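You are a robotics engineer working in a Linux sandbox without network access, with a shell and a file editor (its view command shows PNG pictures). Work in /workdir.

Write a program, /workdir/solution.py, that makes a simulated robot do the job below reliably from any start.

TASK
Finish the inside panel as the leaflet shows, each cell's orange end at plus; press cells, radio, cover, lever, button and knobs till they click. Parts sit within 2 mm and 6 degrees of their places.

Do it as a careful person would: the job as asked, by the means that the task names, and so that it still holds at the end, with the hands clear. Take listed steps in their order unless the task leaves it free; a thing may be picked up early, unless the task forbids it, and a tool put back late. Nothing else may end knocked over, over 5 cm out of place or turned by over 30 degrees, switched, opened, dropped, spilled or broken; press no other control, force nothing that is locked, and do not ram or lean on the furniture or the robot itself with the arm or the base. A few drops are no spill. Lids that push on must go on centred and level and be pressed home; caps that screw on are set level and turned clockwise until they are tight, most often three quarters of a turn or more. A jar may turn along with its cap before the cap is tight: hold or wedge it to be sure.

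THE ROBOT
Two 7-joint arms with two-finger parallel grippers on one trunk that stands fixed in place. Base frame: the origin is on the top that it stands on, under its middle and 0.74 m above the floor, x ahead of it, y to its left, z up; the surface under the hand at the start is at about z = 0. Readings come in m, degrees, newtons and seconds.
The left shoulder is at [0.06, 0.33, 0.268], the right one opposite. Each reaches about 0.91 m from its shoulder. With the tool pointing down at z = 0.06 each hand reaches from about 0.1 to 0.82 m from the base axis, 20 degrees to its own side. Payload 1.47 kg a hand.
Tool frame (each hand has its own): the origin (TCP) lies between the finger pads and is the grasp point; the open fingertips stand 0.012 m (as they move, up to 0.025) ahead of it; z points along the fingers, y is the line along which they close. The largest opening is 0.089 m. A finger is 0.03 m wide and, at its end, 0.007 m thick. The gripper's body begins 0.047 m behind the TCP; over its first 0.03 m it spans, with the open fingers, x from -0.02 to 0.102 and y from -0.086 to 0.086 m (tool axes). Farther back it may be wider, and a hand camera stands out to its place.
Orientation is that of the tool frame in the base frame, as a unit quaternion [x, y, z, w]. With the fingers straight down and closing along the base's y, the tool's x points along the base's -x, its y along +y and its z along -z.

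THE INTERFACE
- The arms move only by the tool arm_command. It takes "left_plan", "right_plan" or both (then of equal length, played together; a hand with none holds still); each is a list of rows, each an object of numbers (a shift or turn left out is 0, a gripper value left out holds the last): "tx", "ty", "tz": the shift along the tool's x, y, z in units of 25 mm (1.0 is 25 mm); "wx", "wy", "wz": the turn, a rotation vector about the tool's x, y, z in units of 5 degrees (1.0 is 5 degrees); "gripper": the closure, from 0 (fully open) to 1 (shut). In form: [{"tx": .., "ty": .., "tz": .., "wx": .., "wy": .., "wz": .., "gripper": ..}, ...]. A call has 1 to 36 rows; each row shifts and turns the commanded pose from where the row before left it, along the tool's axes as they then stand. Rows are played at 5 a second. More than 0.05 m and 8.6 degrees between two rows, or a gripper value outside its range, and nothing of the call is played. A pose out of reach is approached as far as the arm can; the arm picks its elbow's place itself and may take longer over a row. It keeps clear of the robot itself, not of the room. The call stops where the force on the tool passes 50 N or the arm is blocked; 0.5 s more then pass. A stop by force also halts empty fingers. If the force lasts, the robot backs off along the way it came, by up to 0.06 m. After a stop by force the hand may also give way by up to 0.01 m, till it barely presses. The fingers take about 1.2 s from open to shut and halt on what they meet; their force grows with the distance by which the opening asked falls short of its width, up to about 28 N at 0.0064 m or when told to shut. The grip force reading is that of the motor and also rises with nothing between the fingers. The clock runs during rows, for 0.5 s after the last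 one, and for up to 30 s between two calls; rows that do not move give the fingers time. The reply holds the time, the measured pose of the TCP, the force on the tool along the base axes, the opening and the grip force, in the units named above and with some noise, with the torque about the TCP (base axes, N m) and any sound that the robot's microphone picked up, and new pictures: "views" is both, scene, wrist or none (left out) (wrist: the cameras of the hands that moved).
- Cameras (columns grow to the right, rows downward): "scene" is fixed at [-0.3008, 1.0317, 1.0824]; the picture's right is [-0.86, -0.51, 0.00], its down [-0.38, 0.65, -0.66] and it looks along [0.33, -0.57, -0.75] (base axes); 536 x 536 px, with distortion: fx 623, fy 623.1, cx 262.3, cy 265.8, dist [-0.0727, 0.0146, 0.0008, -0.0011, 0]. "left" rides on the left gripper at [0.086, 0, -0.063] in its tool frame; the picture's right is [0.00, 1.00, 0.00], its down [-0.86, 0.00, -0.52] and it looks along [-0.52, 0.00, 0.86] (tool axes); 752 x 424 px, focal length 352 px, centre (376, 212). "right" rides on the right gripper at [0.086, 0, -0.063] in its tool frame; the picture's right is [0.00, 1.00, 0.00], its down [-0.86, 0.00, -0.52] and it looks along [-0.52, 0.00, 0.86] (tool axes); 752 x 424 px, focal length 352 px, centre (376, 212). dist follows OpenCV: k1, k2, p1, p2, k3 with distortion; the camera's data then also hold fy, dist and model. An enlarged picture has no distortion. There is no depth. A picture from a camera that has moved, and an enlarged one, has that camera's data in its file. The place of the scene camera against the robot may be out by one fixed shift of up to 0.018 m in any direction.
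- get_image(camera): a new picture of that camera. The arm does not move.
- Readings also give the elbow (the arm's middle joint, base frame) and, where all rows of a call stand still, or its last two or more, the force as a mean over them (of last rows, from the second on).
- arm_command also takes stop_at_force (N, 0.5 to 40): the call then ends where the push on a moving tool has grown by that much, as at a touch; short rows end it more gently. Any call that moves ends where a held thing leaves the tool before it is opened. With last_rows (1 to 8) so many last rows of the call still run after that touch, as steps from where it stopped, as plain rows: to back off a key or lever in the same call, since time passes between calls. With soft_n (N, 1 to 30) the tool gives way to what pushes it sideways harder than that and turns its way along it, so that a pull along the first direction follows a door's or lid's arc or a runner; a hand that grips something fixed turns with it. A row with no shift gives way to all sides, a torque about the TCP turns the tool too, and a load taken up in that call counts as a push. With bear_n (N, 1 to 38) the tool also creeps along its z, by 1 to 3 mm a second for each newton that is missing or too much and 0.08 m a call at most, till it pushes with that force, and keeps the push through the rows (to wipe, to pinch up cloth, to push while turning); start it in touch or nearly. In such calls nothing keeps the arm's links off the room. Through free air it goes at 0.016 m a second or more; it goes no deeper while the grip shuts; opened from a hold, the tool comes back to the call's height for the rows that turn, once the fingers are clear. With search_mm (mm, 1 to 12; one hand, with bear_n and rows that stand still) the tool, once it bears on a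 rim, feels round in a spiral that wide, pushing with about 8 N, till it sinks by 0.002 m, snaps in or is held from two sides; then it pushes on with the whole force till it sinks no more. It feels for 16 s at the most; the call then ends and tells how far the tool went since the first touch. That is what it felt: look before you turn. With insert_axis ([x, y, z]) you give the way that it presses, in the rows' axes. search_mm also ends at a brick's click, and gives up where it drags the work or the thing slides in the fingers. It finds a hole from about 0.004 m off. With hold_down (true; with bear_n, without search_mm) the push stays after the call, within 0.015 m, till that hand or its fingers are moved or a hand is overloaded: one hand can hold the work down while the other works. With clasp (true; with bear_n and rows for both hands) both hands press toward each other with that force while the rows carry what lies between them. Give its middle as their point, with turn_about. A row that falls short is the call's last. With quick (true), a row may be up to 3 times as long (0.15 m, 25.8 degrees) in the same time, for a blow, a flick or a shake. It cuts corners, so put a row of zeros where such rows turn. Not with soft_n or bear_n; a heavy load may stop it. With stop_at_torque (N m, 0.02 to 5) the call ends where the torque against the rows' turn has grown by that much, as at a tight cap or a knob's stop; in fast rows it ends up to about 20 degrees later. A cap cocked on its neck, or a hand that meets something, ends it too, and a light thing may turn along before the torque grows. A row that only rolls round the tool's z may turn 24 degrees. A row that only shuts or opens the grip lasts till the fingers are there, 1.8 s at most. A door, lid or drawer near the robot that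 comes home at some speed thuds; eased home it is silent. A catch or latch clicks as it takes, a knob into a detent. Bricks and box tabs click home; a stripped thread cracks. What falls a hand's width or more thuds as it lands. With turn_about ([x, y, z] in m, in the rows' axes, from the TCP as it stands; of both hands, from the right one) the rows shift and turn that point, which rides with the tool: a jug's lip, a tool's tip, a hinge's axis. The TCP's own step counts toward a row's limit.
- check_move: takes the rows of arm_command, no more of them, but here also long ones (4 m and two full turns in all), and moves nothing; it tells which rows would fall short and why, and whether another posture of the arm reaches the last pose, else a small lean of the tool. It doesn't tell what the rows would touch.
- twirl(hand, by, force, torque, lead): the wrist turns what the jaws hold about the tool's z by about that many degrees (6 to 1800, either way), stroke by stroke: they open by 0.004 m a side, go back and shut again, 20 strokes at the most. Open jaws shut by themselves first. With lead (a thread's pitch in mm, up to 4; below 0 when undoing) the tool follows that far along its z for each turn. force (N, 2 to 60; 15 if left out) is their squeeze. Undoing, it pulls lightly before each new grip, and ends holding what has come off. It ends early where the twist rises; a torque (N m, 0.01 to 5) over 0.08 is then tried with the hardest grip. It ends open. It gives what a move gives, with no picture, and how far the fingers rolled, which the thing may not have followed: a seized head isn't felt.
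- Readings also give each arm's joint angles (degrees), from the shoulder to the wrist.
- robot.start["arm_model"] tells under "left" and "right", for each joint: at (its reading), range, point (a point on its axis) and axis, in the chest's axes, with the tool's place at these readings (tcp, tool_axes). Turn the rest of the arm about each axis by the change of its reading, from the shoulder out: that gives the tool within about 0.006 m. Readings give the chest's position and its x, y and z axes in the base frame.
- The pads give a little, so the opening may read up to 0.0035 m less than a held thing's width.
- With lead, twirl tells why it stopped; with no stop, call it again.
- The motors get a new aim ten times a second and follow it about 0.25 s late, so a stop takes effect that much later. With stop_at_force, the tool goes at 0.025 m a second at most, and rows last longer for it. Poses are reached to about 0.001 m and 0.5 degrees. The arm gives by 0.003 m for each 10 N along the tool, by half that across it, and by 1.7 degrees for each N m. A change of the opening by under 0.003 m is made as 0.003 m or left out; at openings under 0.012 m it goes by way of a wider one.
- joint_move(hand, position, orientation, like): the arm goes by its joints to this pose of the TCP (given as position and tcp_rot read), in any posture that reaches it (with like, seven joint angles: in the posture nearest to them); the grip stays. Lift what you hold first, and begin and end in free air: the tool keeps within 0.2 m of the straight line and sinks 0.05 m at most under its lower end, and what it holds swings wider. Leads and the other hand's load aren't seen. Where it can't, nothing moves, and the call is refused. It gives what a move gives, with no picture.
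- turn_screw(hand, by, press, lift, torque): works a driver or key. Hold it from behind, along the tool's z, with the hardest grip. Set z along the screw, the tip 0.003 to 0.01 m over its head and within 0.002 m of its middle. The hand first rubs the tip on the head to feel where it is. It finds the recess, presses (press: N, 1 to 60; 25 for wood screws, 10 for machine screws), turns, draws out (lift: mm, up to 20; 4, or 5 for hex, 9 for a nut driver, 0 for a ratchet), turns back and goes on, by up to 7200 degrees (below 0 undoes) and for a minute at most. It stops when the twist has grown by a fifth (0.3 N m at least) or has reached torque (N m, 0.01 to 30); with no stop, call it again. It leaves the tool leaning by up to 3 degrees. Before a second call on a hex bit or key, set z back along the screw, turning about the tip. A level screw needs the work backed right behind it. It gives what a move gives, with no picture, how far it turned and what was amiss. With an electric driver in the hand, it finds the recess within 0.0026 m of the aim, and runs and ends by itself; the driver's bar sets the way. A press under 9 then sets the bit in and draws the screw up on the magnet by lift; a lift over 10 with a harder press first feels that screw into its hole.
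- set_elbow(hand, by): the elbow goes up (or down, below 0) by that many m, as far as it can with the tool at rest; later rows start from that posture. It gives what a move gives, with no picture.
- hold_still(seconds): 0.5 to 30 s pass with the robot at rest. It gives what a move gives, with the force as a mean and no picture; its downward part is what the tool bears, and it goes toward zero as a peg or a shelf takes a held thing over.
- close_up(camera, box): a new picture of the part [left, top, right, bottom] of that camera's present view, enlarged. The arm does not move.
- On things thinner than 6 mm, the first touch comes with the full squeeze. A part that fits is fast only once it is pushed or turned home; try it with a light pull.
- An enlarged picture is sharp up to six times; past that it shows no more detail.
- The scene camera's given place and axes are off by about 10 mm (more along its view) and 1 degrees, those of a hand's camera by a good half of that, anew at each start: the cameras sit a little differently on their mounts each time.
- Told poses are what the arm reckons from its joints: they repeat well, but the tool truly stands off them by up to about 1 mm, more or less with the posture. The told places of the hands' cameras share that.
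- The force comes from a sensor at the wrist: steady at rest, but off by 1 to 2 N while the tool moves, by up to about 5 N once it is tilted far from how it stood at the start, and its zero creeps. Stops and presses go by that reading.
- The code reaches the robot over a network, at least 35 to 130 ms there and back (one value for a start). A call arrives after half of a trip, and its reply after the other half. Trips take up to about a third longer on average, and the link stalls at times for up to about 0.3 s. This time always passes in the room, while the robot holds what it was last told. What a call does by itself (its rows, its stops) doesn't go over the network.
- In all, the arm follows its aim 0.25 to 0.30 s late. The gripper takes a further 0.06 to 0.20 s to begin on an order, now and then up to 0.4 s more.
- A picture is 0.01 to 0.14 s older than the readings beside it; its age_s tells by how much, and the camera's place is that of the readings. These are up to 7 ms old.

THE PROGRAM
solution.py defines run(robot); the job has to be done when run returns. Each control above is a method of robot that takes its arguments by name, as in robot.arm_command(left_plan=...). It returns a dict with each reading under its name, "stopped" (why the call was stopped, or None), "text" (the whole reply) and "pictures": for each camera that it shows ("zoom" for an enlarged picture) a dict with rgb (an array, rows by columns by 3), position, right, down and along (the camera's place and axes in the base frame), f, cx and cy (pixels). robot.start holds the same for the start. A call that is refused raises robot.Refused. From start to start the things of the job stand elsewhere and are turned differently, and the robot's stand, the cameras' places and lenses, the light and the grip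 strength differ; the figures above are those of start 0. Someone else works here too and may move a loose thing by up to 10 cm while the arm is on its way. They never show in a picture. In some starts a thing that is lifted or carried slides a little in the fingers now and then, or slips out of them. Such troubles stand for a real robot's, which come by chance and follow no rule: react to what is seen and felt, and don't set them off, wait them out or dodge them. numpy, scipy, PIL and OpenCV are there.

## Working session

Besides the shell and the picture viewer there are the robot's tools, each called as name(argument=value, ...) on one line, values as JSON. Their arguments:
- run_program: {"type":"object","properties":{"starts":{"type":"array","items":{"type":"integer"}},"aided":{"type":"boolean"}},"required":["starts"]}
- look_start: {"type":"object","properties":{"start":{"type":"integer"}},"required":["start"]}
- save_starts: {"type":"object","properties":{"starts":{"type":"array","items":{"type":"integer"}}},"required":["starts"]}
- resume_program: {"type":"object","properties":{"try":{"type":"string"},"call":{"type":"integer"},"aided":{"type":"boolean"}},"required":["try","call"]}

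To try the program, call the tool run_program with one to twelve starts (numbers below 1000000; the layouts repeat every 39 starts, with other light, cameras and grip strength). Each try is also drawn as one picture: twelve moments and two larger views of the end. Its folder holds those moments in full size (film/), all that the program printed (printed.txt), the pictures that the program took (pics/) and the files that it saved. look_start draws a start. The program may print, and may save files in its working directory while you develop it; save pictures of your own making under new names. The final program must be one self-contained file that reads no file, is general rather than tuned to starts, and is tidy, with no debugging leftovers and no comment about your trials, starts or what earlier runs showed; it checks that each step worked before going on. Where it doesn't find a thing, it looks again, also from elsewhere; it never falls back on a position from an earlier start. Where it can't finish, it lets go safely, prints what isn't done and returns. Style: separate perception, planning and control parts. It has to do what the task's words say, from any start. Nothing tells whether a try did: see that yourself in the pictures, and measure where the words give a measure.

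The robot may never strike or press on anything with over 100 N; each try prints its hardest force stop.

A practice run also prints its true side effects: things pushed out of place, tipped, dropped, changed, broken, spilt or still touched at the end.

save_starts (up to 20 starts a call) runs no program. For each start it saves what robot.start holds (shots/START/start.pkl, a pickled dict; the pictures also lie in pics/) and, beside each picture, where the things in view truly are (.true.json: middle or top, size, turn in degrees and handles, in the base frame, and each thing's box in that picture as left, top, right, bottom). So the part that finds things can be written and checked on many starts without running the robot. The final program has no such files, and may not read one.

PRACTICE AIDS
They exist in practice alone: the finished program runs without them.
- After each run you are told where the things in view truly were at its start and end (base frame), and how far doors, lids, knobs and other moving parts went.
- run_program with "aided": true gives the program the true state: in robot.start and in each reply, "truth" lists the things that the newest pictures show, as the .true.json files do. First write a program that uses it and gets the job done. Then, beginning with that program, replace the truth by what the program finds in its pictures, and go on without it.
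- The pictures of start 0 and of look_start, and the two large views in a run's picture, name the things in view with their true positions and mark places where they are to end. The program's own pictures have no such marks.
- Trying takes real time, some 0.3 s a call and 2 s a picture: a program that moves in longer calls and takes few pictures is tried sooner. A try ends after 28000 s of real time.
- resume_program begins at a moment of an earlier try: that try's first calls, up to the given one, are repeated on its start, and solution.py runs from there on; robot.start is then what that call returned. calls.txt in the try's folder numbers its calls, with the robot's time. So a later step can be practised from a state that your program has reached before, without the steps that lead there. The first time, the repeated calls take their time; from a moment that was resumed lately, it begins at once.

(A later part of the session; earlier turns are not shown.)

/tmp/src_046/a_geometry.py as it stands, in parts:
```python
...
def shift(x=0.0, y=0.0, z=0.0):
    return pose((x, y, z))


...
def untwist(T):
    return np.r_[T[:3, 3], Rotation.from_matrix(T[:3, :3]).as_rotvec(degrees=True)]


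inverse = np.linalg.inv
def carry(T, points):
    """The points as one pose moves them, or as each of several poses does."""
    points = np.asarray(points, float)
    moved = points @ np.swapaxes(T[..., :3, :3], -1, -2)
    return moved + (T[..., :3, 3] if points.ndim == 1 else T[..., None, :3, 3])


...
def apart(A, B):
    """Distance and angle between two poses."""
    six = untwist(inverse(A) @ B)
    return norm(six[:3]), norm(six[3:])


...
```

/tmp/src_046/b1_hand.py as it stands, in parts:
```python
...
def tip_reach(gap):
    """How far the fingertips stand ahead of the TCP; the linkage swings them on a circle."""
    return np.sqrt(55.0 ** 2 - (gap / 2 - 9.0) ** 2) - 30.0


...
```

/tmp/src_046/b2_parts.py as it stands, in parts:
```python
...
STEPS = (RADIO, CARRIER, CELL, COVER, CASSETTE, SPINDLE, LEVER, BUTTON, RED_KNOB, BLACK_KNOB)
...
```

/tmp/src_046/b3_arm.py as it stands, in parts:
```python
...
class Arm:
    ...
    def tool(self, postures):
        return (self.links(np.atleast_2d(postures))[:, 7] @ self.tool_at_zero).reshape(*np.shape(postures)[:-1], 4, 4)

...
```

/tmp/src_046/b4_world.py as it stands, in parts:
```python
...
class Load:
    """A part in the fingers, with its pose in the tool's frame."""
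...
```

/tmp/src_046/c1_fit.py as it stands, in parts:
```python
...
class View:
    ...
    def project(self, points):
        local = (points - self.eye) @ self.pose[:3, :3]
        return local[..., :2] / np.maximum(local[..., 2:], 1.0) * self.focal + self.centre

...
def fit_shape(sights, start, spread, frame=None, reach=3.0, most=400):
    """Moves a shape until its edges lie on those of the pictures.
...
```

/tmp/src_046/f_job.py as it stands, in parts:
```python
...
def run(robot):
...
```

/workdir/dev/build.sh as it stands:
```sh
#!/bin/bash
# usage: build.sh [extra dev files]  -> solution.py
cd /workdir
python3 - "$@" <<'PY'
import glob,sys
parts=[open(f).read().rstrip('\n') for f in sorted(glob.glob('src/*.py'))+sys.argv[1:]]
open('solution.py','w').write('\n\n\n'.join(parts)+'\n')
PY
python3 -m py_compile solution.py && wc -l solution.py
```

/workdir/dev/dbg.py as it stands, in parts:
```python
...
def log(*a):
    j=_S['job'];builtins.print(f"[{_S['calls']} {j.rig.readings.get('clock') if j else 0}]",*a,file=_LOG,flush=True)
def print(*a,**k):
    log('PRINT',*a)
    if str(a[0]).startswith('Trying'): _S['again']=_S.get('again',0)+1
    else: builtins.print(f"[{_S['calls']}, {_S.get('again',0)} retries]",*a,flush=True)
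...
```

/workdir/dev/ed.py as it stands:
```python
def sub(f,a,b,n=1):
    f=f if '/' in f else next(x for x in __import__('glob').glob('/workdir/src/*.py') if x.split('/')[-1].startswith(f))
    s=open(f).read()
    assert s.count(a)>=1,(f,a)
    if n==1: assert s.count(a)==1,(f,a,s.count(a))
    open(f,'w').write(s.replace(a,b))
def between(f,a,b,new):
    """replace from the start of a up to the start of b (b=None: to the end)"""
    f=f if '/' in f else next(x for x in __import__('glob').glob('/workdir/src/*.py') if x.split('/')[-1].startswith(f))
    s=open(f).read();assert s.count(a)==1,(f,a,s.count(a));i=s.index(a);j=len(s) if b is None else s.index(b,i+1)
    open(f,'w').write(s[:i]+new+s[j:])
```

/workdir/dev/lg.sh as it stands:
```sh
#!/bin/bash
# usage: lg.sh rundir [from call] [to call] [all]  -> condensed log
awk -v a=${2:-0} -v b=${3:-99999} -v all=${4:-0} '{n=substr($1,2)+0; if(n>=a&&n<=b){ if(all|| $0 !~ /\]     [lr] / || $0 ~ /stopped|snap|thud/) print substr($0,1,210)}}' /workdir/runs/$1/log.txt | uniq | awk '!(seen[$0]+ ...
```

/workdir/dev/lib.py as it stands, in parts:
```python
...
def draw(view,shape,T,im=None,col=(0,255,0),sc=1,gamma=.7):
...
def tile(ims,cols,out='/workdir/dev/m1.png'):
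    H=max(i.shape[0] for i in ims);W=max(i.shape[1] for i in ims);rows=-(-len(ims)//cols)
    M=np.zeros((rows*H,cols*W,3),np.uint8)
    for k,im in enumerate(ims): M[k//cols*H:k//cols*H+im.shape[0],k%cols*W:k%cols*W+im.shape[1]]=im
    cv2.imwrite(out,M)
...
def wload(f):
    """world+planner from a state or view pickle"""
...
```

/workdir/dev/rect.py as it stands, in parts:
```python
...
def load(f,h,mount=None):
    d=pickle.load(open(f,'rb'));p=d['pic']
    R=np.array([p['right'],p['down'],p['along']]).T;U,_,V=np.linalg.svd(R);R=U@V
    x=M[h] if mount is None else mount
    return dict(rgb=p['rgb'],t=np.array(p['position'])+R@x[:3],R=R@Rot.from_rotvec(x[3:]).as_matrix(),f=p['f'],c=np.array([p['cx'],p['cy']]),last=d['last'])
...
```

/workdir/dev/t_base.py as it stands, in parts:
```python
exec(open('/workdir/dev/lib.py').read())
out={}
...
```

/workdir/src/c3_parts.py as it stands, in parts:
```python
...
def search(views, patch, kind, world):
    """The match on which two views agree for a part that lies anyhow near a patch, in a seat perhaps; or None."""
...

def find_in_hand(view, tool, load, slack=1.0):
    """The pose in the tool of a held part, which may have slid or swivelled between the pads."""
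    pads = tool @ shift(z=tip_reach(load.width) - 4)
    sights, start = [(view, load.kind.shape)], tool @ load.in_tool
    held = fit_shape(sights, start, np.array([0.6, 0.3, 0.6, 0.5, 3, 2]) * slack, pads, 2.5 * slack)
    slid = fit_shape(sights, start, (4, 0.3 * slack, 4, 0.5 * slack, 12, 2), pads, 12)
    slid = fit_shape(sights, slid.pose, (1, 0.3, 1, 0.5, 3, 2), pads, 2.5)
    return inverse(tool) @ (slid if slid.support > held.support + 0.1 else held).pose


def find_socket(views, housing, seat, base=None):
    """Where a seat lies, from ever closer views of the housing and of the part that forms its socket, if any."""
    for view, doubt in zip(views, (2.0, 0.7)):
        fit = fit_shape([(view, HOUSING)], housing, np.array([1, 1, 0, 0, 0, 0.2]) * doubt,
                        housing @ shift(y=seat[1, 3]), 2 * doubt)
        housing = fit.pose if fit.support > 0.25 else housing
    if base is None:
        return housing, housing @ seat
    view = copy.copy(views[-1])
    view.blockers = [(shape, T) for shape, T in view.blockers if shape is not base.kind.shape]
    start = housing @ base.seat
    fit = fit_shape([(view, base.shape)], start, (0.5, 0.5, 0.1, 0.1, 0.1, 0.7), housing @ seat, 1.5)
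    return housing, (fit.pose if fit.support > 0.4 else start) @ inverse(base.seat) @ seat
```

```bash
cd /workdir; ls runs/046_start278/s00*.pkl | tail -8; dev/lg.sh runs/046_start278 60 90 | cut -c1-190 | head -50
```

```text
runs/046_start278/s0035.pkl
runs/046_start278/s0060.pkl
runs/046_start278/s0072.pkl
runs/046_start278/s0077.pklawk: fatal: cannot open file `/workdir/runs/runs/046_start278/log.txt' for reading: No such file or directory
```

```bash
cd /workdir; dev/lg.sh 046_start278 60 90 | cut -c1-190 | head -40; echo /workdir/runs/046_start278/s0077.pkl > dev/resume.txt; dev/build.sh dev/dbg.py
```

```text
[60 115.8]   in hand radio [-0.1  0.2  0.1  0.2  1.2 -0.2] sup 0.91 0.94
[60 115.8] ADVANCE radio
[60 115.8]   plan_put 0s None
[60 115.8]   plan_exchange 4s ('right cost 0.0 tilt 28 w 28.1 open 36 short 0.0 grip [ -0.1 -20.7  -2.6 -70.2 -69.7 -68.7]', 'left cost 0.0 tilt 63 w 10.0 open 18 short 0.0 grip [ -0.    0. 
[66 133.4]   in hand radio [ 0.5 -0.4 -0.6 -0.1 -0.6  0.1] sup 0.94 0.96
[72 141.9]   in hand radio [-0.6 -0.   0.3 -0.   0.5  0.1] sup 0.95 0.95
[72 141.9] ADVANCE radio
[72 141.9]   plan_put 0s left cost 0.9 tilt 1 w 9.9 open 14 short 0 grip [ -1.   -0.   43.4   0.1 179.3   0.1]
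[77 153.8]   !! joint_move the radio slipped out of the fingers
[77 153.8] PRINT Trying again: the radio slipped out of the fingers.
[77 153.8] ADVANCE radio
[77 153.8]   plan_look 1s left cost 3.7 tilt 5 w 88.8 open 89 short 0.0 grip [299.3  94.2 214.4 172.5 -46.2   7.5]
[80 157.8]   look round True [([270.0, 111.0], [25.0, 28.0])]
[81 157.8]   plan_look 1s left cost 3.8 tilt 5 w 88.8 open 89 short 0.0 grip [ 286.9  140.4  214.4 -153.6  -88.7   -6.7]
[83 161.3]   search 19s [270.  111.1  35. ] [25. 28.] radio -> (0.66, array([244.9,  73.3,  48.8]), 19, [0.3, 1.0])
[83 161.3]   plan_look 1s left cost 3.8 tilt 5 w 88.8 open 89 short 0.0 grip [ 253.1   81.8  214.4   87.8 -152.1    3.8]
[85 185.8]   search 98s [270.  111.1  35. ] [25. 28.] radio -> None
[86 185.8]   recognise 8s [171.2 195.6] [30.4 30.4] ['privacy knob', 'radio', 'thumb knob'] -> ('privacy knob', 0.89, False, array([172.3, 195.5,  13.1]), 0, None)
[86 185.8]   plan_look 1s left cost 3.8 tilt 5 w 88.8 open 89 short 0.0 grip [ 81.6  41.7 179.4 179.8  -0.    7.9]
[88 228.6]   recognise 4s [47.9 41.7] [10.6 31.5] ['spindle', 'radio', 'button'] -> None
[88 228.6]   plan_look 1s left cost 5.8 tilt 5 w 88.8 open 89 short 0.0 grip [   9.   109.   269.3  -87.8 -152.1   -3.8]
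2910 solution.py
```

resume_program(try="046_start278", call=77)

```text
start 278: the program ran to its end; ended at 1127 s after 464 calls; force stops 1, the hardest at 52 N; side effects: none; picture: runs/047_start278/film.png
truly, at the start (base frame, m): cell carrier middle [0.35, -0.202, 0.011], turned -68.0 degrees; return spring cassette middle [0.434, 0.036, 0.009], turned 43.0 degrees; radio module middle [0.188, 0.045, 0.005], turned -142.0 degrees; alkaline cell middle [0.185, -0.083, 0.012], turned -101.0 degrees; alkaline cell middle [0.176, -0.13, 0.012], turned 79.0 degrees; alkaline cell middle [0.166, -0.177, 0.012], turned 79.0 degrees; alkaline cell middle [0.157, -0.224, 0.012], turned -101.0 degrees; cell cover middle [0.314, -0.323, 0.009], turned 160.0 degrees; paddle lever middle [0.355, 0.32, 0.012], turned -129.0 degrees; lever button middle [0.185, 0.411, 0.007], turned -165.0 degrees; thumb turn knob middle [0.445, 0.19, 0.013], turned 65.0 degrees; privacy turn knob middle [0.172, 0.194, 0.013], turned -30.0 degrees; inside panel leaflet middle [0.601, 0.157, 0.133], turned -91.0 degrees; inside panel housing middle [0.27, 0.15, 0.022], turned -90.0 degrees; cell board middle [0.171, -0.155, 0.005], turned -101.0 degrees; lever parts board middle [0.301, 0.494, 0.013], turned -85.0 degrees
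truly, at the end (base frame, m): return spring cassette middle [0.27, 0.163, 0.034], turned 90.0 degrees; radio module middle [0.27, 0.11, 0.033], turned -89.0 degrees; cell cover middle [0.27, 0.04, 0.044], turned 90.0 degrees; paddle lever middle [0.27, 0.136, 0.059], turned -90.0 degrees; lever button middle [0.27, 0.162, 0.075], turned 30.0 degrees; thumb turn knob middle [0.27, 0.218, 0.039], turned 90.0 degrees; privacy turn knob middle [0.27, 0.266, 0.039], turned 90.0 degrees
[536, 4 retries] All parts are fitted.
[539, 4 retries] end clock 1127.2 cpu 314 wall 1245
```

```bash
cd /workdir; rm dev/resume.txt; dev/lg.sh 047_start278 0 140 | cut -c1-170 | head -40;  dev/lg.sh 047_start278 | grep -a PRINT
```

```text
[77 153.8] ADVANCE radio
[77 153.8]   plan_look 1s left cost 3.7 tilt 5 w 88.8 open 89 short 0.0 grip [299.3  94.2 214.4 172.5 -46.2   7.5]
[80 157.9]   look round True [([270.0, 111.0], [25.0, 28.0])]
[81 157.9]   plan_look 1s left cost 3.8 tilt 5 w 88.8 open 89 short 0.0 grip [ 253.1   81.8  214.4   87.8 -152.1    3.8]
[83 161.7]   search 11s [270.  111.1  35. ] [25. 28.] radio -> (0.93, array([270.6, 110.1,  39.9]), 36, [1.0, 1.0])
[83 161.7]   plan_take 2s left cost 3.0 tilt 6 w 10.0 open 24 short 0.0 grip [-13.1   0.   35.7 173.9   0.   46.6]
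[87 180.0]   confirm radio [-0.   0.5 -1.5  0.1 -2.1 -0.1] 1.01 [270.6 110.6  38.4]
[92 188.1]   in hand radio [-0.5 -0.3 -0.1 -0.2 -3.4  0.5] sup 0.87 0.94
[92 188.1] ADVANCE radio
[92 188.1]   plan_put 0s None
[92 188.1]   plan_exchange 0s None
[92 188.1]   plan_set_down 1s left cost 3.5 tilt 34 w 9.9 open 18 short 0 grip [ -13.5   -0.1   35.2 -172.3   -0.5  -52. ]
[94 200.7]     l rows29 stop_at_force=3 p [414.5 -59.7  34.6] e [0. 0. 0.] gap 9.9 F [-0.2  0.3  0.4] stopped in row 29   
[96 203.6] ADVANCE radio
[96 203.6]   plan_look 1s left cost 3.8 tilt 5 w 88.8 open 89 short 0.0 grip [ 367.2  -59.8  179.4   -0.  -175.    -0. ]
[99 207.6]   recognise 2s [400.9 -59.8] [25.  28.1] ['radio'] -> ('radio', 0.91, False, array([401.8, -59.6,  12.5]), 180, -1.0)
[99 207.6]   plan_take 1s left cost 6.7 tilt 0 w 10.0 open 24 short 0.0 grip [ -0.    0.   37.9 180.    0.    0. ]
[103 217.2]   confirm radio [-0.7 -0.1 -0.1 -0.   0.6 -0.1] 1.04 [400.7 -59.6  12.4]
[108 225.1]   in hand radio [-0.  -0.2  0.3 -0.1  0.8 -0.3] sup 0.95 0.95
[108 225.1] ADVANCE radio
[108 225.1]   plan_put 0s left cost 2.0 tilt 1 w 9.9 open 14 short 3 grip [  0.9   0.1  38.2 179.9  -0.3  -1.4]
[112 229.1]   in hand radio [-0.  -0.1 -0.  -0.  -0.   0.2] sup 0.88 0.88
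[112 229.1]   socket housing moved [-0.  -0.2  0.  -0.   0.  -0.2] sup [0.61, 0.66] base [ 0.  0. -0.  0.  0. -0.] at [269.7 110.7  20. ]
[114 232.7]     l rows11 stop_at_force=6 p [270.7 110.5  70.9] e [0. 0. 0.] gap 9.9 F [-0.3  0.2 -0.2] stopped in row 6 (  
[115 242.0]     l rows4 bear_n=6 search_mm=3.5 p [269.9 109.5  60.2] e [0. 0. 0.] gap 9.9 F [0.  0.5 0.5] stopped in row 4 (left hand): it sank and bears again, or is hel
[115 242.0]   lowered to 2.06
[117 245.0] ADVANCE radio
[117 245.0]   plan_press 0s left cost 0.4 tilt 0 w 0.0 open 0 short 0.0 grip [  -0.    -0.    24.3 -127.3  127.3    0. ]
[122 254.1]     l rows10 stop_at_force=14 p [270.  110.5  69.6] e [0. 0. 0.] gap 0.0 F [-0.5  0.1  0.5] stopped in row 9 ( snap 
[123 255.9]   pressed; clicks 1
[123 255.9] ADVANCE carrier
[123 255.9]   plan_look 1s left cost 3.7 tilt 5 w 88.8 open 89 short 0.0 grip [ 365.  -231.   179.4  153.6  -88.7    6.7]
[126 260.7]   recognise 9s [ 348.1 -201.8] [71.7 99.2] ['cover', 'carrier'] -> ('carrier', 0.87, False, array([ 350.3, -201.5,   10.3]), 0, 1.6)
[127 260.7]   plan_look 1s left cost 4.6 tilt 5 w 88.8 open 89 short 0.0 grip [ 331.1 -293.9  179.4 -153.6  -88.7   -6.7]
[130 276.6]   recognise 8s [ 314.2 -323.2] [ 72.3 105.6] ['cover', 'carrier'] -> ('cover', 1.07, False, array([ 314.2, -323.8,    8.6]), 0, None)
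[130 276.6]   plan_take 1s left cost 8.5 tilt 0 w 58.0 open 72 short 0.0 grip [  -0.    -0.    34.2 -127.3  127.3    0. ]
[134 290.3]   confirm carrier [-0.  -0.2 -0.3 -0.2 -0.1  0. ] 0.96 [ 350.3 -201.7   10.1]
[139 298.5]   in hand carrier [ 0.1  0.1  0.2 -0.  -0.2 -0.2] sup 0.7 0.79
[139 298.5] ADVANCE carrier
[139 298.5]   plan_put 0s left cost 2.3 tilt 0 w 58.1 open 62 short 4 grip [   0.     0.1   34.4  127.1 -127.2    0.2]
[173 370.3] PRINT Trying again: the cell slipped out of the fingers.
[305 592.5] PRINT Trying again: the cover has moved in the fingers.
[444 892.6] PRINT Trying again: the right hand did not arrive.
[451 903.2] PRINT Trying again: the right hand did not arrive.
[536 1120.5] PRINT All parts are fitted.
[539 1127.2] PRINT end clock 1127.2 cpu 314 wall 1245
```

```bash
cd /workdir; dev/lg.sh 047_start278 432 462 1 | cut -c1-200 | head -50; cat src/e2_mover.py
```

```text
[432 873.4]     r rows10 stop_at_force=6 p [171.8 194.   39.4] e [ 0.1 -0.1  0.5] gap 22.1 F [ 0.5 -0.8  0.4]   
[433 875.0]     r grip 1.00 p [171.7 193.8  39.3] e [ 0.  -0.3  0.4] gap 7.9 F [ 0.4 -1.2  0.4]   
[434 877.2]     r rows8  p [171.6 193.6  94.3] e [-0.1 -0.2 -0. ] gap 7.6 F [ 0.  -1.1 -0.1]   
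[435 877.2]   in hand privacy knob [0.4 0.3 1.4 0.1 0.6 0.3] sup 0.52 0.38
[435 877.2] ADVANCE privacy knob
[435 877.2]   plan_put 0s right cost 3.0 tilt 1 w 7.9 open 12 short 0 grip [ -0.3   0.2  40.5 179.7   0.3  -0.8]
[436 880.2]     r joint_move p [164.6 137.7 139. ] e [-0.6  0.2 -0.9] gap 7.6 F [ 0.2 -0.8  0. ]   
[437 882.4]     r joint_move p [280.9 252.3 158.3] e [-0.8 -0.6 -0.7] gap 7.6 F [ 0.2 -1.   0.1]   
[438 885.0]     r joint_move p [333.8 238.2 115.5] e [-0.3  0.2  0.2] gap 7.6 F [ 0.  -0.8 -0.3]   
[439 886.7]     r joint_move p [272.7 265.3 106.1] e [ 1.2 -0.2  0.6] gap 7.6 F [ 0.1 -0.8 -0.2]   
[440 888.7]     r rows3  p [271.3 265.9  91.9] e [-0.2  0.4  0.4] gap 7.6 F [ 0.1 -0.9  0.2]   
[442 888.7]   in hand privacy knob [ 0.5 -0.1  0.8 -0.1 -0.3 -0.5] sup 0.57 0.38
[442 888.7]   socket housing moved [ 0.7 -1.2  0.   0.   0.   0.3] sup [0.62, 0.6] base [ 0. -0.  0. -0. -0.  0.] at [270.4 266.9  26. ]
[443 891.0]     r rows3  p [271.8 266.8  82.3] e [0.4 0.  3. ] gap 7.6 F [-0.6 -4.2  5.5]   
[444 892.6]     r rows5  p [270.8 266.5 105.9] e [-0.6 -0.3 -0.4] gap 7.6 F [ 0.1 -0.9 -0.4]   
[444 892.6] PRINT Trying again: the right hand did not arrive.
[444 892.6] ADVANCE privacy knob
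[444 892.6]   plan_put 0s right cost 3.3 tilt 0 w 7.9 open 12 short 0 grip [ -1.    0.1  41.3 179.8  -0.5  -0.3]
[445 893.8]     r joint_move p [334.3 237.8 115.7] e [ 0.5 -0.4 -0.1] gap 7.6 F [ 0.4 -0.7 -0.2]   
[446 898.1]     r joint_move p [269.7 266.8 106.7] e [ 0.3 -0.1  0.4] gap 7.6 F [ 0.4 -0.8  0. ]   
[447 899.3]     r rows3  p [269.5 267.1  92.4] e [0.1 0.2 0.1] gap 7.6 F [ 0.4 -0.9  0. ]   
[449 899.3]   in hand privacy knob [-0.2  0.   0.2 -0.   0.4  0.2] sup 0.58 0.38
[449 899.3]   socket housing moved [ 0.2  0.   0.  -0.   0.   0. ] sup [0.55, 0.57] base [ 0.  0.  0.  0. -0. -0.] at [270.6 266.9  26. ]
[450 901.6]     r rows3  p [270.3 266.7  82.3] e [ 0.4 -0.3  2.8] gap 7.6 F [-0.5 -3.3  4.7]   
[451 903.2]     r rows5  p [269.4 266.2 106.6] e [-0.5 -0.8  0.1] gap 7.6 F [ 0.3 -0.7 -0.2]   
[451 903.2] PRINT Trying again: the right hand did not arrive.
[451 903.2] ADVANCE privacy knob
[451 903.2]   plan_put 0s None
[451 903.2]   plan_exchange 0s None
[451 903.2]   plan_set_down 1s right cost 1.6 tilt 1 w 7.9 open 16 short 0 grip [ -0.6   0.1  41.5 179.8  -0.3  -1. ]
[452 906.1]     r joint_move p [362.  142.6 164.6] e [ 0.3 -0.2  0.6] gap 7.6 F [ 0.3 -1.2 -0.2]   
[453 907.6]     r joint_move p [399.4  -0.6  96.5] e [-0.1 -0.2 -0. ] gap 7.6 F [ 0.5 -0.8 -0.3]   
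[454 913.5]     r rows28 stop_at_force=3 p [399.3  -0.5  47.9] e [0. 0. 0.] gap 7.6 F [ 0.4 -0.8  0.8] stopped in row 27   
[455 914.7]     r grip 0.82 p [399.3  -0.6  47.8] e [ 0.  -0.1 -0.1] gap 15.5 F [ 0.4 -0.8  0.3]   
[456 916.5]     r rows6  p [399.2  -0.9 102.8] e [-0.3 -0.7 -0.1] gap 15.5 F [ 0. -1.  0.]   
[456 916.5] ADVANCE privacy knob
[457 916.5]   recognise 4s [399.8  -0.1] [25. 25.] ['privacy knob'] -> None
[457 916.5]   plan_look 1s right cost 4.3 tilt 5 w 88.8 open 89 short 0.0 grip [416.7 -29.4 179.4 153.6 -88.7   6.7]
[458 923.7]     r grip 0.00 p [399.3  -0.8 102.4] e [-0.2 -0.6 -0.5] gap 88.8 F [ 0.1 -1.   0. ]   
[459 925.7]     l joint_move p [103.2 831.  366.2] e [-0.7 -0.2  0. ] gap 0.0 F [ 0.1  0.4 -0.5]   
[460 928.5]     r joint_move p [417.2 -28.8 180. ] e [0.5 0.6 0.6] gap 88.8 F [ 0.  -0.6  0.2]   
[461 928.5]   recognise 4s [399.8  -0.1] [25. 25.] ['privacy knob'] -> None
[461 928.5]   search 24s [399.8  -0.1   0. ] [25. 25.] privacy knob -> None
[461 928.5]   plan_look 1s right cost 3.8 tilt 5 w 88.8 open 89 short 0.0 grip [ 370.6   16.8  179.4  -45.3 -169.2   -2. ]
[462 962.5]     r joint_move p [370.5  17.3 179. ] e [-0.1  0.5 -0.4] gap 88.8 F [ 0.2 -0.9  0. ]   
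# ======================================================================================
# Control: the arms' ways
# ======================================================================================

class Mover:
    """Brings the arms to their stands and away again."""

    def __init__(self, rig, planner):
        self.rig, self.planner, self.world = rig, planner, rig.world
        self.trails = {hand: [] for hand in OTHER}      # the postures that each arm came through last

    def go(self, hand, posture, slack=2.0):
        if self.world.stands_in(hand, posture, slack):
            return
        way = self.planner.plan_way(hand, posture, self.trails[hand])
        if way is None:
            raise Blocked(f'no free way for the {hand} arm')
        for posture in way:
            self.trails[hand] = self.trails[hand][-7:] + [self.world.postures[hand]]
            if self.rig.swing(hand, posture)['stopped']:
                raise Blocked(f'the {hand} arm was stopped on its way')

    def clear(self, hand, posture):
        """Sends an arm to a resting posture, after the other one if that is in its way."""
        with contextlib.suppress(Blocked):
            if self.world.stands_in(hand, posture, 8) or not self.planner.space(hand).crowds(posture):
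                return self.go(hand, posture, slack=8)
        self.go(OTHER[hand], self.planner.rests(OTHER[hand])[0], slack=8)
        return self.go(hand, posture, slack=8)

    def take_up(self, stand):
        if stand is None:
            raise Blocked('no posture found for the next move')
        if not self.world.loads[stand.hand] and abs(self.world.gaps[stand.hand] - stand.opened) > 1.5:
            self.rig.set_gap(stand.hand, stand.opened)
        try:
            if stand.rest is not None:
                self.clear(OTHER[stand.hand], stand.rest)
            self.go(stand.hand, stand.before)
        except Blocked:
            self.planner.refused.append((stand.hand, stand.tool))
            raise

    def check(self, stand, *targets):
        """Asks the robot whether the hand can go on to these poses; if not, the stand is not planned again."""
        if not self.rig.can_slide(stand.hand, *targets):
            self.planner.refused.append((stand.hand, stand.tool))
            raise Blocked(f'the {stand.hand} hand would not arrive')

    def reach(self, stand, target, step=12.0, tolerance=4.0, **options):
        """A straight move that has to arrive; where it doesn't, the stand is not planned again."""
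        self.rig.slide(stand.hand, target, step=step, pause=0 if options else 1, **options)
        if not np.less(apart(self.rig.tool(stand.hand), target), (tolerance, 2.5)).all():
            self.planner.refused.append((stand.hand, stand.tool))
            raise Blocked(f'the {stand.hand} hand did not arrive')

    def withdraw(self, hand, back=30.0, up=25.0):
        """Back along the fingers, then up."""
        behind = self.rig.aims[hand] @ shift(z=-back)
        self.rig.slide(hand, behind, shift(z=up) @ behind, step=12)

    def park(self):
        for hand in OTHER:
            self.clear(hand, self.planner.rests(hand)[0])
```

```bash
cd /workdir; dev/lg.sh 047_start278 426 432 | cut -c1-200;  dev/lg.sh 047_start278 462 500 | cut -c1-170 | head -30; ls runs/047_start278/v04[2-6]*.jpg; python3 - <<'EOF'
import cv2,glob,numpy as np
fs=sorted(glob.glob('/workdir/runs/047_start278/v04[2-6]*.jpg'))
fs=[f for f in fs if int(f.split('/v')[-1][:4]) in (430,429,435,442,457,461)][:6]
print(fs)
ims=[cv2.resize(cv2.imread(f),(564,318)) for f in fs]
while len(ims)%2: ims.append(ims[0]*0)
cv2.imwrite('/workdir/dev/m1.png',np.vstack([np.hstack(ims[i:i+2]) for i in range(0,len(ims),2)]))
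EOF
```

```text
[430 869.2]   confirm privacy knob [ 0.3 -0.8  0.2 -0.1  0.3  0.3] 0.92 [171.8 194.1  13.3]
[463 962.5]   recognise 4s [399.8  -0.1] [25. 25.] ['privacy knob'] -> None
[463 962.5]   search 66s [399.8  -0.1   0. ] [25. 25.] privacy knob -> (0.96, array([389.2, -10.5,  12.6]), 90, None)
[463 962.5]   plan_take 2s left cost 19.1 tilt 0 w 8.2 open 22 short 0.0 grip [  28.3    0.    34.  -127.3   -0.   127.3]
[470 1004.9]   confirm privacy knob [0.3 0.3 0.1 0.2 0.3 0.2] 0.96 [389.5 -10.3  12.7]
[475 1013.6]   in hand privacy knob [ 0.3  0.   0.6 -0.2  0.  -0. ] sup 0.78 0.85
[475 1013.6] ADVANCE privacy knob
[475 1013.6]   plan_put 0s None
[475 1013.6]   plan_exchange 2s ('left cost 0.0 tilt 35 w 7.6 open 16 short 0.0 grip [  28.8   -0.1   33.8 -126.9    0.2  127.1]', 'right cost 0.0 tilt 58 w 8.2 open 16 s
[480 1025.2]   in hand privacy knob [-2.8  0.2  0.3  0.1 -0.5  0.1] sup 0.77 0.85
[486 1033.8]   in hand privacy knob [-0.2 -0.   0.7  0.2 -0.7 -0.3] sup 0.77 0.87
[486 1033.8] ADVANCE privacy knob
[486 1033.8]   plan_put 0s right cost 2.4 tilt 1 w 7.6 open 12 short 0 grip [-18.2   0.1  39.6 179.9  -0.4   1.1]
[493 1043.7]   in hand privacy knob [-0.4 -0.1  0.6  0.   0.8  0.3] sup 0.74 0.88
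[493 1043.7]   socket housing moved [-0.1 -0.   0.   0.   0.  -0. ] sup [0.56, 0.57] base [ 0.  0. -0.  0. -0. -0.] at [270.6 266.9  26. ]
[495 1048.1]     r rows11 stop_at_force=6 p [288.7 266.8  74.7] e [0. 0. 0.] gap 7.6 F [ 0.5 -1.7 -0.1] stopped in row 7 (  
[496 1051.2]     r rows4 bear_n=6 search_mm=3.5 p [288.1 265.6  68. ] e [0. 0. 0.] gap 7.6 F [ 0.2 -1.2  0.7] stopped in row 4 (right hand): it sank and bears again, or i
[497 1053.0]   lowered to 1.5
[499 1056.6] ADVANCE privacy knob
[499 1056.6]   plan_press 0s right cost 3.1 tilt 0 w 0.0 open 0 short 0.0 grip [ -0.    0.   24.3 127.3 127.3  -0. ]
runs/047_start278/v0422_rec_privacy_knob.jpg
runs/047_start278/v0430_pre_privacy_knob.jpg
runs/047_start278/v0435_in_privacy_knob.jpg
runs/047_start278/v0442_in_privacy_knob.jpg
runs/047_start278/v0442_sock0.jpg
runs/047_start278/v0442_sock1.jpg
runs/047_start278/v0449_in_privacy_knob.jpg
runs/047_start278/v0449_sock0.jpg
runs/047_start278/v0449_sock1.jpg
runs/047_start278/v0457_rec_none.jpg
runs/047_start278/v0461_rec_none.jpg
runs/047_start278/v0461_sea0_privacy_knob.jpg
runs/047_start278/v0461_sea1_privacy_knob.jpg
runs/047_start278/v0463_rec_none.jpg
runs/047_start278/v0463_sea0_privacy_knob.jpg
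runs/047_start278/v0463_sea1_privacy_knob.jpg
['/workdir/runs/047_start278/v0430_pre_privacy_knob.jpg', '/workdir/runs/047_start278/v0435_in_privacy_knob.jpg', '/workdir/runs/047_start278/v0442_in_privacy_knob.jpg', '/workdir/runs/047_start278/v0442_sock0.jpg', '/workdir/runs/047_start278/v0442_sock1.jpg', '/workdir/runs/047_start278/v0457_rec_none.jpg']
```

View /workdir/dev/m1.png

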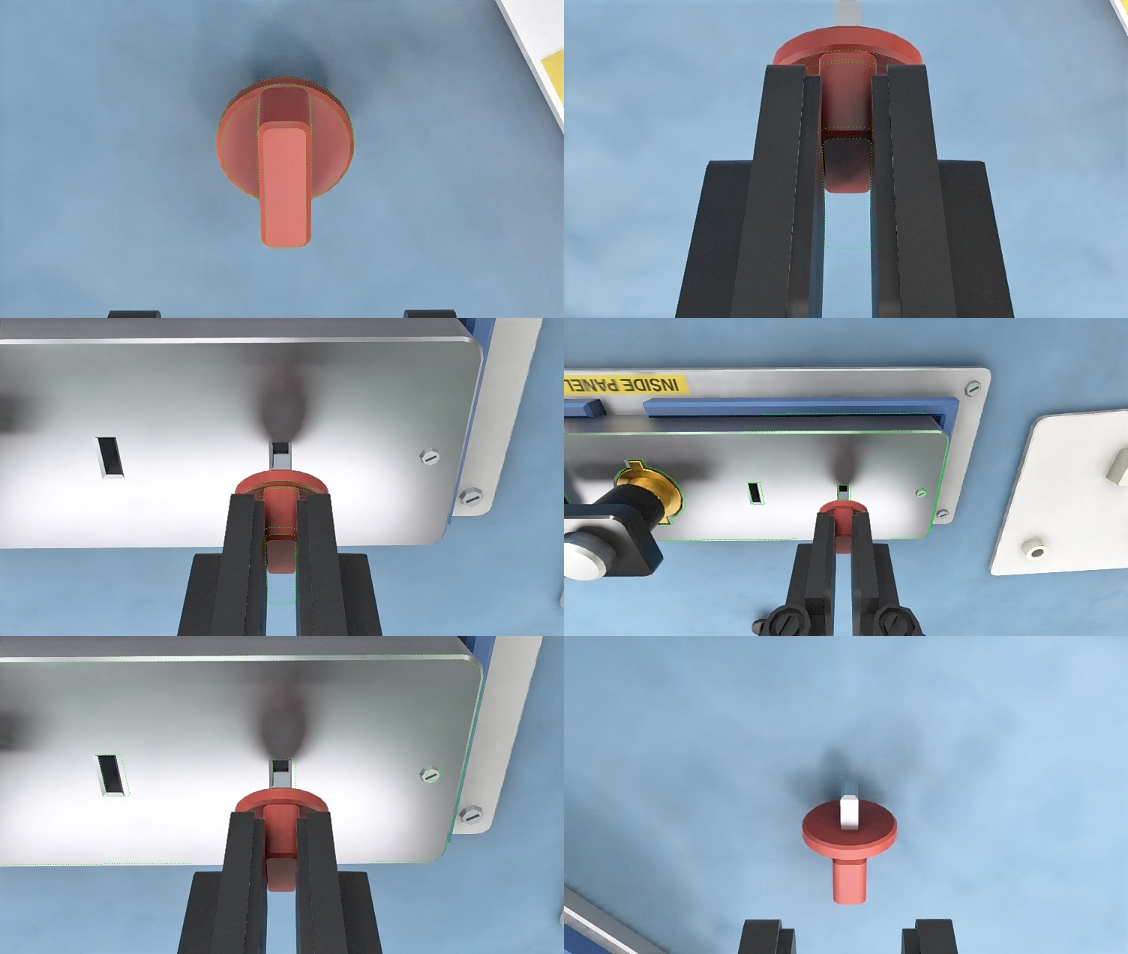

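```bash
cd /workdir; grep -n "find_in_hand" -A12 dev/dbg.py | head -40; grep -n "def wload" -A14 dev/lib.py; ls runs/04[26]*/v*_in_*.pkl | wc -l; cat runs/04[267]*/log.txt | grep -a "in hand" | awk '{print $(NF-1)}' | sort -n | awk '{a[NR]=$1} END{for(i=1;i<=12;i++) printf "%s ",a[i]; print ""; for(p=2;p<=20;p+=3) printf "%s ",a[int(NR*p/100)]; print NR}'
```

```text
89:_wrap(None,'find_in_hand',_inh)
90-def _sock(r,t,views,housing,seat,base=None):
91-    f=[round(fit_shape([(v,HOUSING)],r[0],(.02,)*6,reach=.3).support,2) for v in views]
92-    log('  socket housing moved',untwist(inverse(housing@seat)@r[0]@seat),'sup',f,'base',untwist(inverse(r[0]@seat)@r[1]),'at',r[1][:3,3])
93-    for k,v in enumerate(views): _save(f'sock{k}',v,[(HOUSING,r[0])],dict(housing=housing,seat=seat))
94-_wrap(None,'find_socket',_sock)
95-_wrap(Fitter,'lower',lambda r,t,*a:log('  lowered to',round(r,2)))
96-_wrap(Fitter,'press',lambda r,t,s,thing:log('  pressed; clicks',s.rig.clicks-s.earlier_clicks))
97-def _adv(s,kind):
98-    log('ADVANCE',kind.name);pickle.dump(_state(),open(f"s{_S['calls']:04d}.pkl",'wb'))
99-_wrap(Job,'advance',before=_adv)
100-_init=Job.__init__
101-def _i(s,robot):
61:def wload(f):
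62-    """world+planner from a state or view pickle"""
63-    _dbg();d=loadp(glob.glob(f)[0]);s=d.get('state',d);W=World(loadp('/workdir/shots/0/start.pkl'));_restore(W,s);W.postures=s['postures'];W.gaps=s['gaps'];P=Planner(W);P.refused=s['refused']
64-    if 'rgb' not in d: return W,P
65-    v=View.__new__(View);v.tool,v.pose,v.focal,v.centre,v.rgb=d['tool'],d['pose'],d['focal'],d['centre'],cv2.imdecode(d['rgb'],1);v.size=np.array(v.rgb.shape[1::-1]);v.gains=d.get('gains',np.ones(3))
66-    v.blockers=[(_SH[n] if isinstance(n,str) else finger_shape(round(2*(n[1]-18))),T) for n,T in d['blockers']]
67-    if d.get('foreign') is not None:
68-        v.foreign=cv2.imdecode(d['foreign'],0).astype(np.float32);v.foreign=np.where(v.foreign==255,np.nan,v.foreign/200).astype(np.float32);v.taken=cv2.imdecode(d['taken'],0).astype(np.float32)
69-    return W,P,v,d
70-import json
71-def pview(f,mount=CAMERA):
72-    j=json.load(open(f));j['rgb']=cv2.imread(f[:-5]+'.png')[:,:,::-1].copy()
73-    R=Rotation.from_matrix(np.array([j[k] for k in('right','down','along')]).T).as_matrix()
74-    tool=pose(np.array(j['position'])*1000,R)@inverse(CAMERA)
75-    return View(j,tool[:3,3],mount,np.ones(3))
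673
0.45 0.5 0.51 0.52 0.54 0.55 0.57 0.58 0.59 0.59 0.6 0.6 
0.61 0.65 0.67 0.68 0.69 0.7 0.7 706
```

```bash
cd /workdir; sed -n 83,89p dev/dbg.py; grep -a "in hand" runs/04[267]*/log.txt | awk '$(NF-1)<0.62' | cut -c1-150
```

```text
    m=match(view,thing.kind,thing.pose if r is None else r,(.1,)*6,.3)
    log('  confirm',thing.kind.name,None if r is None else untwist(inverse(shift(*thing.middle))@r@inverse(thing.pose)@shift(*thing.middle)),round(m.quality,2),r is not None and carry(r,thing.shape.middle));_save('pre_'+thing.kind.name,view,[(thing.shape,thing.pose if r is None else r)],dict(pose=thing.pose,leaning=thing.leaning))
_wrap(None,'confirm',_conf)
def _inh(r,t,view,tool,load,slack=1):
    f=fit_shape([(view,load.kind.shape)],tool@r,(.05,)*6,reach=.3);c=shift(z=20)
    log('  in hand',load.kind.name,untwist(inverse(c)@r@inverse(load.in_tool)@c),'sup',round(f.support,2),round(f.outline,2));_save('in_'+load.kind.name,view,[(load.kind.shape,tool@r)],dict(tool=tool,in_tool=load.in_tool,width=load.width,slack=slack))
_wrap(None,'find_in_hand',_inh)
runs/042_start267/log.txt:[340 694.9]   in hand lever [-0.8  0.6  0.1  0.6  0.1 -0.1] sup 0.61 0.87
runs/042_start272/log.txt:[303 590.3]   in hand lever [-0.4 -0.3 -0.  -0.   0.3  0.4] sup 0.55 0.89
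runs/042_start272/log.txt:[364 714.2]   in hand privacy knob [-1.5 -0.   0.4  0.1  0.5  0.1] sup 0.6 0.77
runs/042_start275/log.txt:[310 610.1]   in hand lever [-0.2  0.5 -0.5  0.4  0.4 -0.3] sup 0.61 0.85
runs/042_start277/log.txt:[101 214.5]   in hand carrier [ 1.1  0.1 -1.   0.2  0.2  0.3] sup 0.59 0.63
runs/042_start277/log.txt:[250 578.4]   in hand cell [ 0.6  0.1 -3.1 -0.2  5.7 -0.9] sup 0.5 0.45
runs/042_start277/log.txt:[256 583.4]   in hand cell [-0.4 -0.   0.4 -0.  -0.   0.2] sup 0.51 0.48
runs/042_start277/log.txt:[263 590.6]   in hand cell [-0.8  0.1 -1.2 -0.1 -1.1 -0.3] sup 0.45 0.43
runs/046_start284/log.txt:[108 203.1]   in hand carrier [-0.5 -0.1  0.  -0.5  0.4 -0.3] sup 0.61 0.7
runs/046_start284/log.txt:[113 208.4]   in hand carrier [ 0.1 -0.  -0.  -0.2  0.1  0. ] sup 0.61 0.74
runs/046_start284/log.txt:[344 654.2]   in hand lever [-0.1 -0.1 -0.1 -0.1  0.1  0. ] sup 0.54 0.95
runs/046_start285/log.txt:[318 600.7]   in hand lever [-0.5 -0.1  0.5 -0.3  0.7  0.1] sup 0.61 0.86
runs/046_start286/log.txt:[332 606.9]   in hand lever [-0.1  0.1  0.1 -0.1 -0.   0. ] sup 0.59 0.81
runs/046_start289/log.txt:[93 179.3]   in hand carrier [ 0.1  0.  -0.  -0.2 -0.1 -0. ] sup 0.6 0.68
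runs/047_start278/log.txt:[435 877.2]   in hand privacy knob [0.4 0.3 1.4 0.1 0.6 0.3] sup 0.52 0.38
runs/047_start278/log.txt:[442 888.7]   in hand privacy knob [ 0.5 -0.1  0.8 -0.1 -0.3 -0.5] sup 0.57 0.38
runs/047_start278/log.txt:[449 899.3]   in hand privacy knob [-0.2  0.   0.2 -0.   0.4  0.2] sup 0.58 0.38
```

```bash
cd /workdir; cat > /tmp/e.py <<'EOF'
exec(open('/workdir/dev/ed.py').read())
between('c3','def find_in_hand(','def find_socket(','''def find_in_hand(view, tool, load, slack=1.0):
    """The pose in the tool of a held part, which may have slid or swivelled between the pads, downward most likely."""
    pads, sights = tool @ shift(z=tip_reach(load.width) - 4), [(view, load.kind.shape)]

    def after_slide(way):
        start = tool @ shift(*way * tool[2, :3] * (-1, 0, -1)) @ load.in_tool
        fit = fit_shape(sights, start, (4, 0.3 * slack, 4, 0.5 * slack, 12, 2), pads, 12)
        return fit_shape(sights, fit.pose, (1, 0.3, 1, 0.5, 3, 2), pads, 2.5)

    held = fit_shape(sights, tool @ load.in_tool, np.array([0.6, 0.3, 0.6, 0.5, 3, 2]) * slack, pads, 2.5 * slack)
    slid = max(map(after_slide, (0, 7) if held.support < 0.7 else (0,)), key=lambda fit: fit.support)
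    return inverse(tool) @ (slid if slid.support > held.support + 0.1 else held).pose


''')
EOF
cp src/c3_parts.py /tmp/c3_before.py; python3 /tmp/e.py; cat > /tmp/t3.py <<'EOF'
exec(open('/workdir/dev/lib.py').read())
import re,subprocess
new=find_in_hand
src=open('/tmp/c3_before.py').read();exec(src[src.index('def find_in_hand('):src.index('def find_socket(')]);old=find_in_hand
L=subprocess.run("grep -a 'in hand' runs/04[267]*/log.txt | awk '$(NF-1)<0.71'",shell=True,capture_output=True,text=True).stdout.splitlines()
print(len(L))
for l in L[int(sys.argv[1])::2]:
    d0=l.split('/log')[0];n=int(re.search(r':\[(\d+)',l).group(1));f=glob.glob(f'{d0}/v{n:04d}_in_*.pkl')
    if not f: continue
    W,P,v,d=wload(f[0]);e=d['extra'];K=next(k for k in STEPS if k.name.replace(' ','_') in f[0].split('_in_')[1])
    ld=Load(K,e['in_tool'],e['width']);a=old(v,e['tool'],ld,e['slack']);b=new(v,e['tool'],ld,e['slack'])
    if apart(a,b)[0]>.2: print(f[0],untwist(b@inverse(a)),[round(fit_shape([(v,K.shape)],e['tool']@r,(.05,)*6,reach=.3).support,2) for r in (a,b)],flush=True)
EOF
export OMP_NUM_THREADS=1; (python3 /tmp/t3.py 0 > /tmp/o1 2>&1 &); python3 /tmp/t3.py 1; sleep 6; cat /tmp/o1
```

```text
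147
runs/042_start272/v0386_in_thumb_knob.pkl [-5.79  0.09  1.96  0.16  7.49  0.33] [np.float64(0.64), np.float64(0.66)]
runs/042_start277/v0250_in_cell.pkl [-4.84  0.03  8.28  0.39 23.7   0.07] [np.float64(0.5), np.float64(0.59)]
runs/042_start277/v0263_in_cell.pkl [-2.7  -0.06  3.47  0.1  15.04 -0.05] [np.float64(0.45), np.float64(0.6)]
runs/047_start278/v0442_in_privacy_knob.pkl [-9.67 -0.11  8.96 -0.24 22.69  0.66] [np.float64(0.57), np.float64(0.74)]
147
runs/047_start278/v0435_in_privacy_knob.pkl [-8.55 -0.13  9.22 -0.29 22.53  0.16] [np.float64(0.52), np.float64(0.71)]
```

```bash
cd /workdir; cat > /tmp/t4.py <<'EOF'
exec(open('/workdir/dev/lib.py').read())
new=find_in_hand
src=open('/tmp/c3_before.py').read();exec(src[src.index('def find_in_hand('):src.index('def find_socket(')]);old=find_in_hand
ims=[]
for f in ['runs/042_start272/v0386_in_thumb_knob.pkl','runs/047_start278/v0435_in_privacy_knob.pkl']:
    W,P,v,d=wload(f);e=d['extra'];K=next(k for k in STEPS if k.name.replace(' ','_') in f.split('_in_')[1])
    ld=Load(K,e['in_tool'],e['width'])
    for fn in (old,new):
        r=fn(v,e['tool'],ld,e['slack']);print(carry(r,[0,0,0.])-carry(ld.in_tool,[0,0,0.]),apart(r,ld.in_tool))
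        im=draw(v,K.shape,e['tool']@r,gamma=.5);c=v.project(carry(e['tool']@ld.in_tool,K.shape.middle)).astype(int)
        ims.append(cv2.resize(im[max(0,c[1]-150):c[1]+150,max(0,c[0]-150):c[0]+150],None,fx=1.5,fy=1.5))
tile(ims,2)
EOF
python3 /tmp/t4.py; dev/lg.sh 042_start272 380 402 | cut -c1-170
```

```text
[-8.26 -0.04  7.67] (np.float64(11.269641995658574), np.float64(34.24982339953502))
[-7.83 -0.11 10.28] (np.float64(12.921388552043231), np.float64(26.751776780670678))
[0.55 0.23 1.44] (np.float64(1.5599209628120094), np.float64(0.6878935690083411))
[7.45 0.33 7.31] (np.float64(10.442385481710815), np.float64(23.13018404768354))
[381 744.8]   confirm thumb knob [ 0.4 -1.1  0.  -0.1 -0.  -0.8] 0.81 [369.6 489.   13. ]
[386 752.7]   in hand thumb knob [  2.8  -0.3  11.   -0.4 -34.2  -1.5] sup 0.64 0.7
[386 752.7] ADVANCE thumb knob
[386 752.7]   plan_put 0s left cost 8.4 tilt 34 w 8.0 open 12 short 0 grip [ -19.9   -0.3   43.6 -171.6    2.2  -53. ]
[388 758.1]   !! joint_move the thumb knob slipped out of the fingers
[388 758.1] PRINT Trying again: the thumb knob slipped out of the fingers.
[388 758.1] ADVANCE thumb knob
[389 758.1]   look round False [([297.0, 353.0], [10.0, 38.0])]
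[389 758.1]   plan_look 1s left cost 4.3 tilt 5 w 88.8 open 89 short 0.0 grip [330.8 353.  179.4 179.8  -0.    7.9]
[392 762.7]   look round True [([297.0, 353.0], [10.0, 38.0])]
[393 762.7]   plan_look 1s left cost 5.0 tilt 5 w 88.8 open 89 short 0.0 grip [ 297.   386.8  179.4 -124.7 -124.7   -5.4]
[396 767.4]   search 43s [297. 353.   0.] [10. 38.] thumb knob -> (0.65, array([284.1, 352.7,  21.2]), 116, None)
[396 767.4]   plan_look 1s left cost 5.4 tilt 20 w 88.8 open 89 short 0.0 grip [ 297.   362.7  182.6  116.4 -116.4   20.5]
[398 802.2]   search 160s [297. 353.   0.] [10. 38.] thumb knob -> (0.62, array([286.7, 348.3,  22.3]), 115, None)
```

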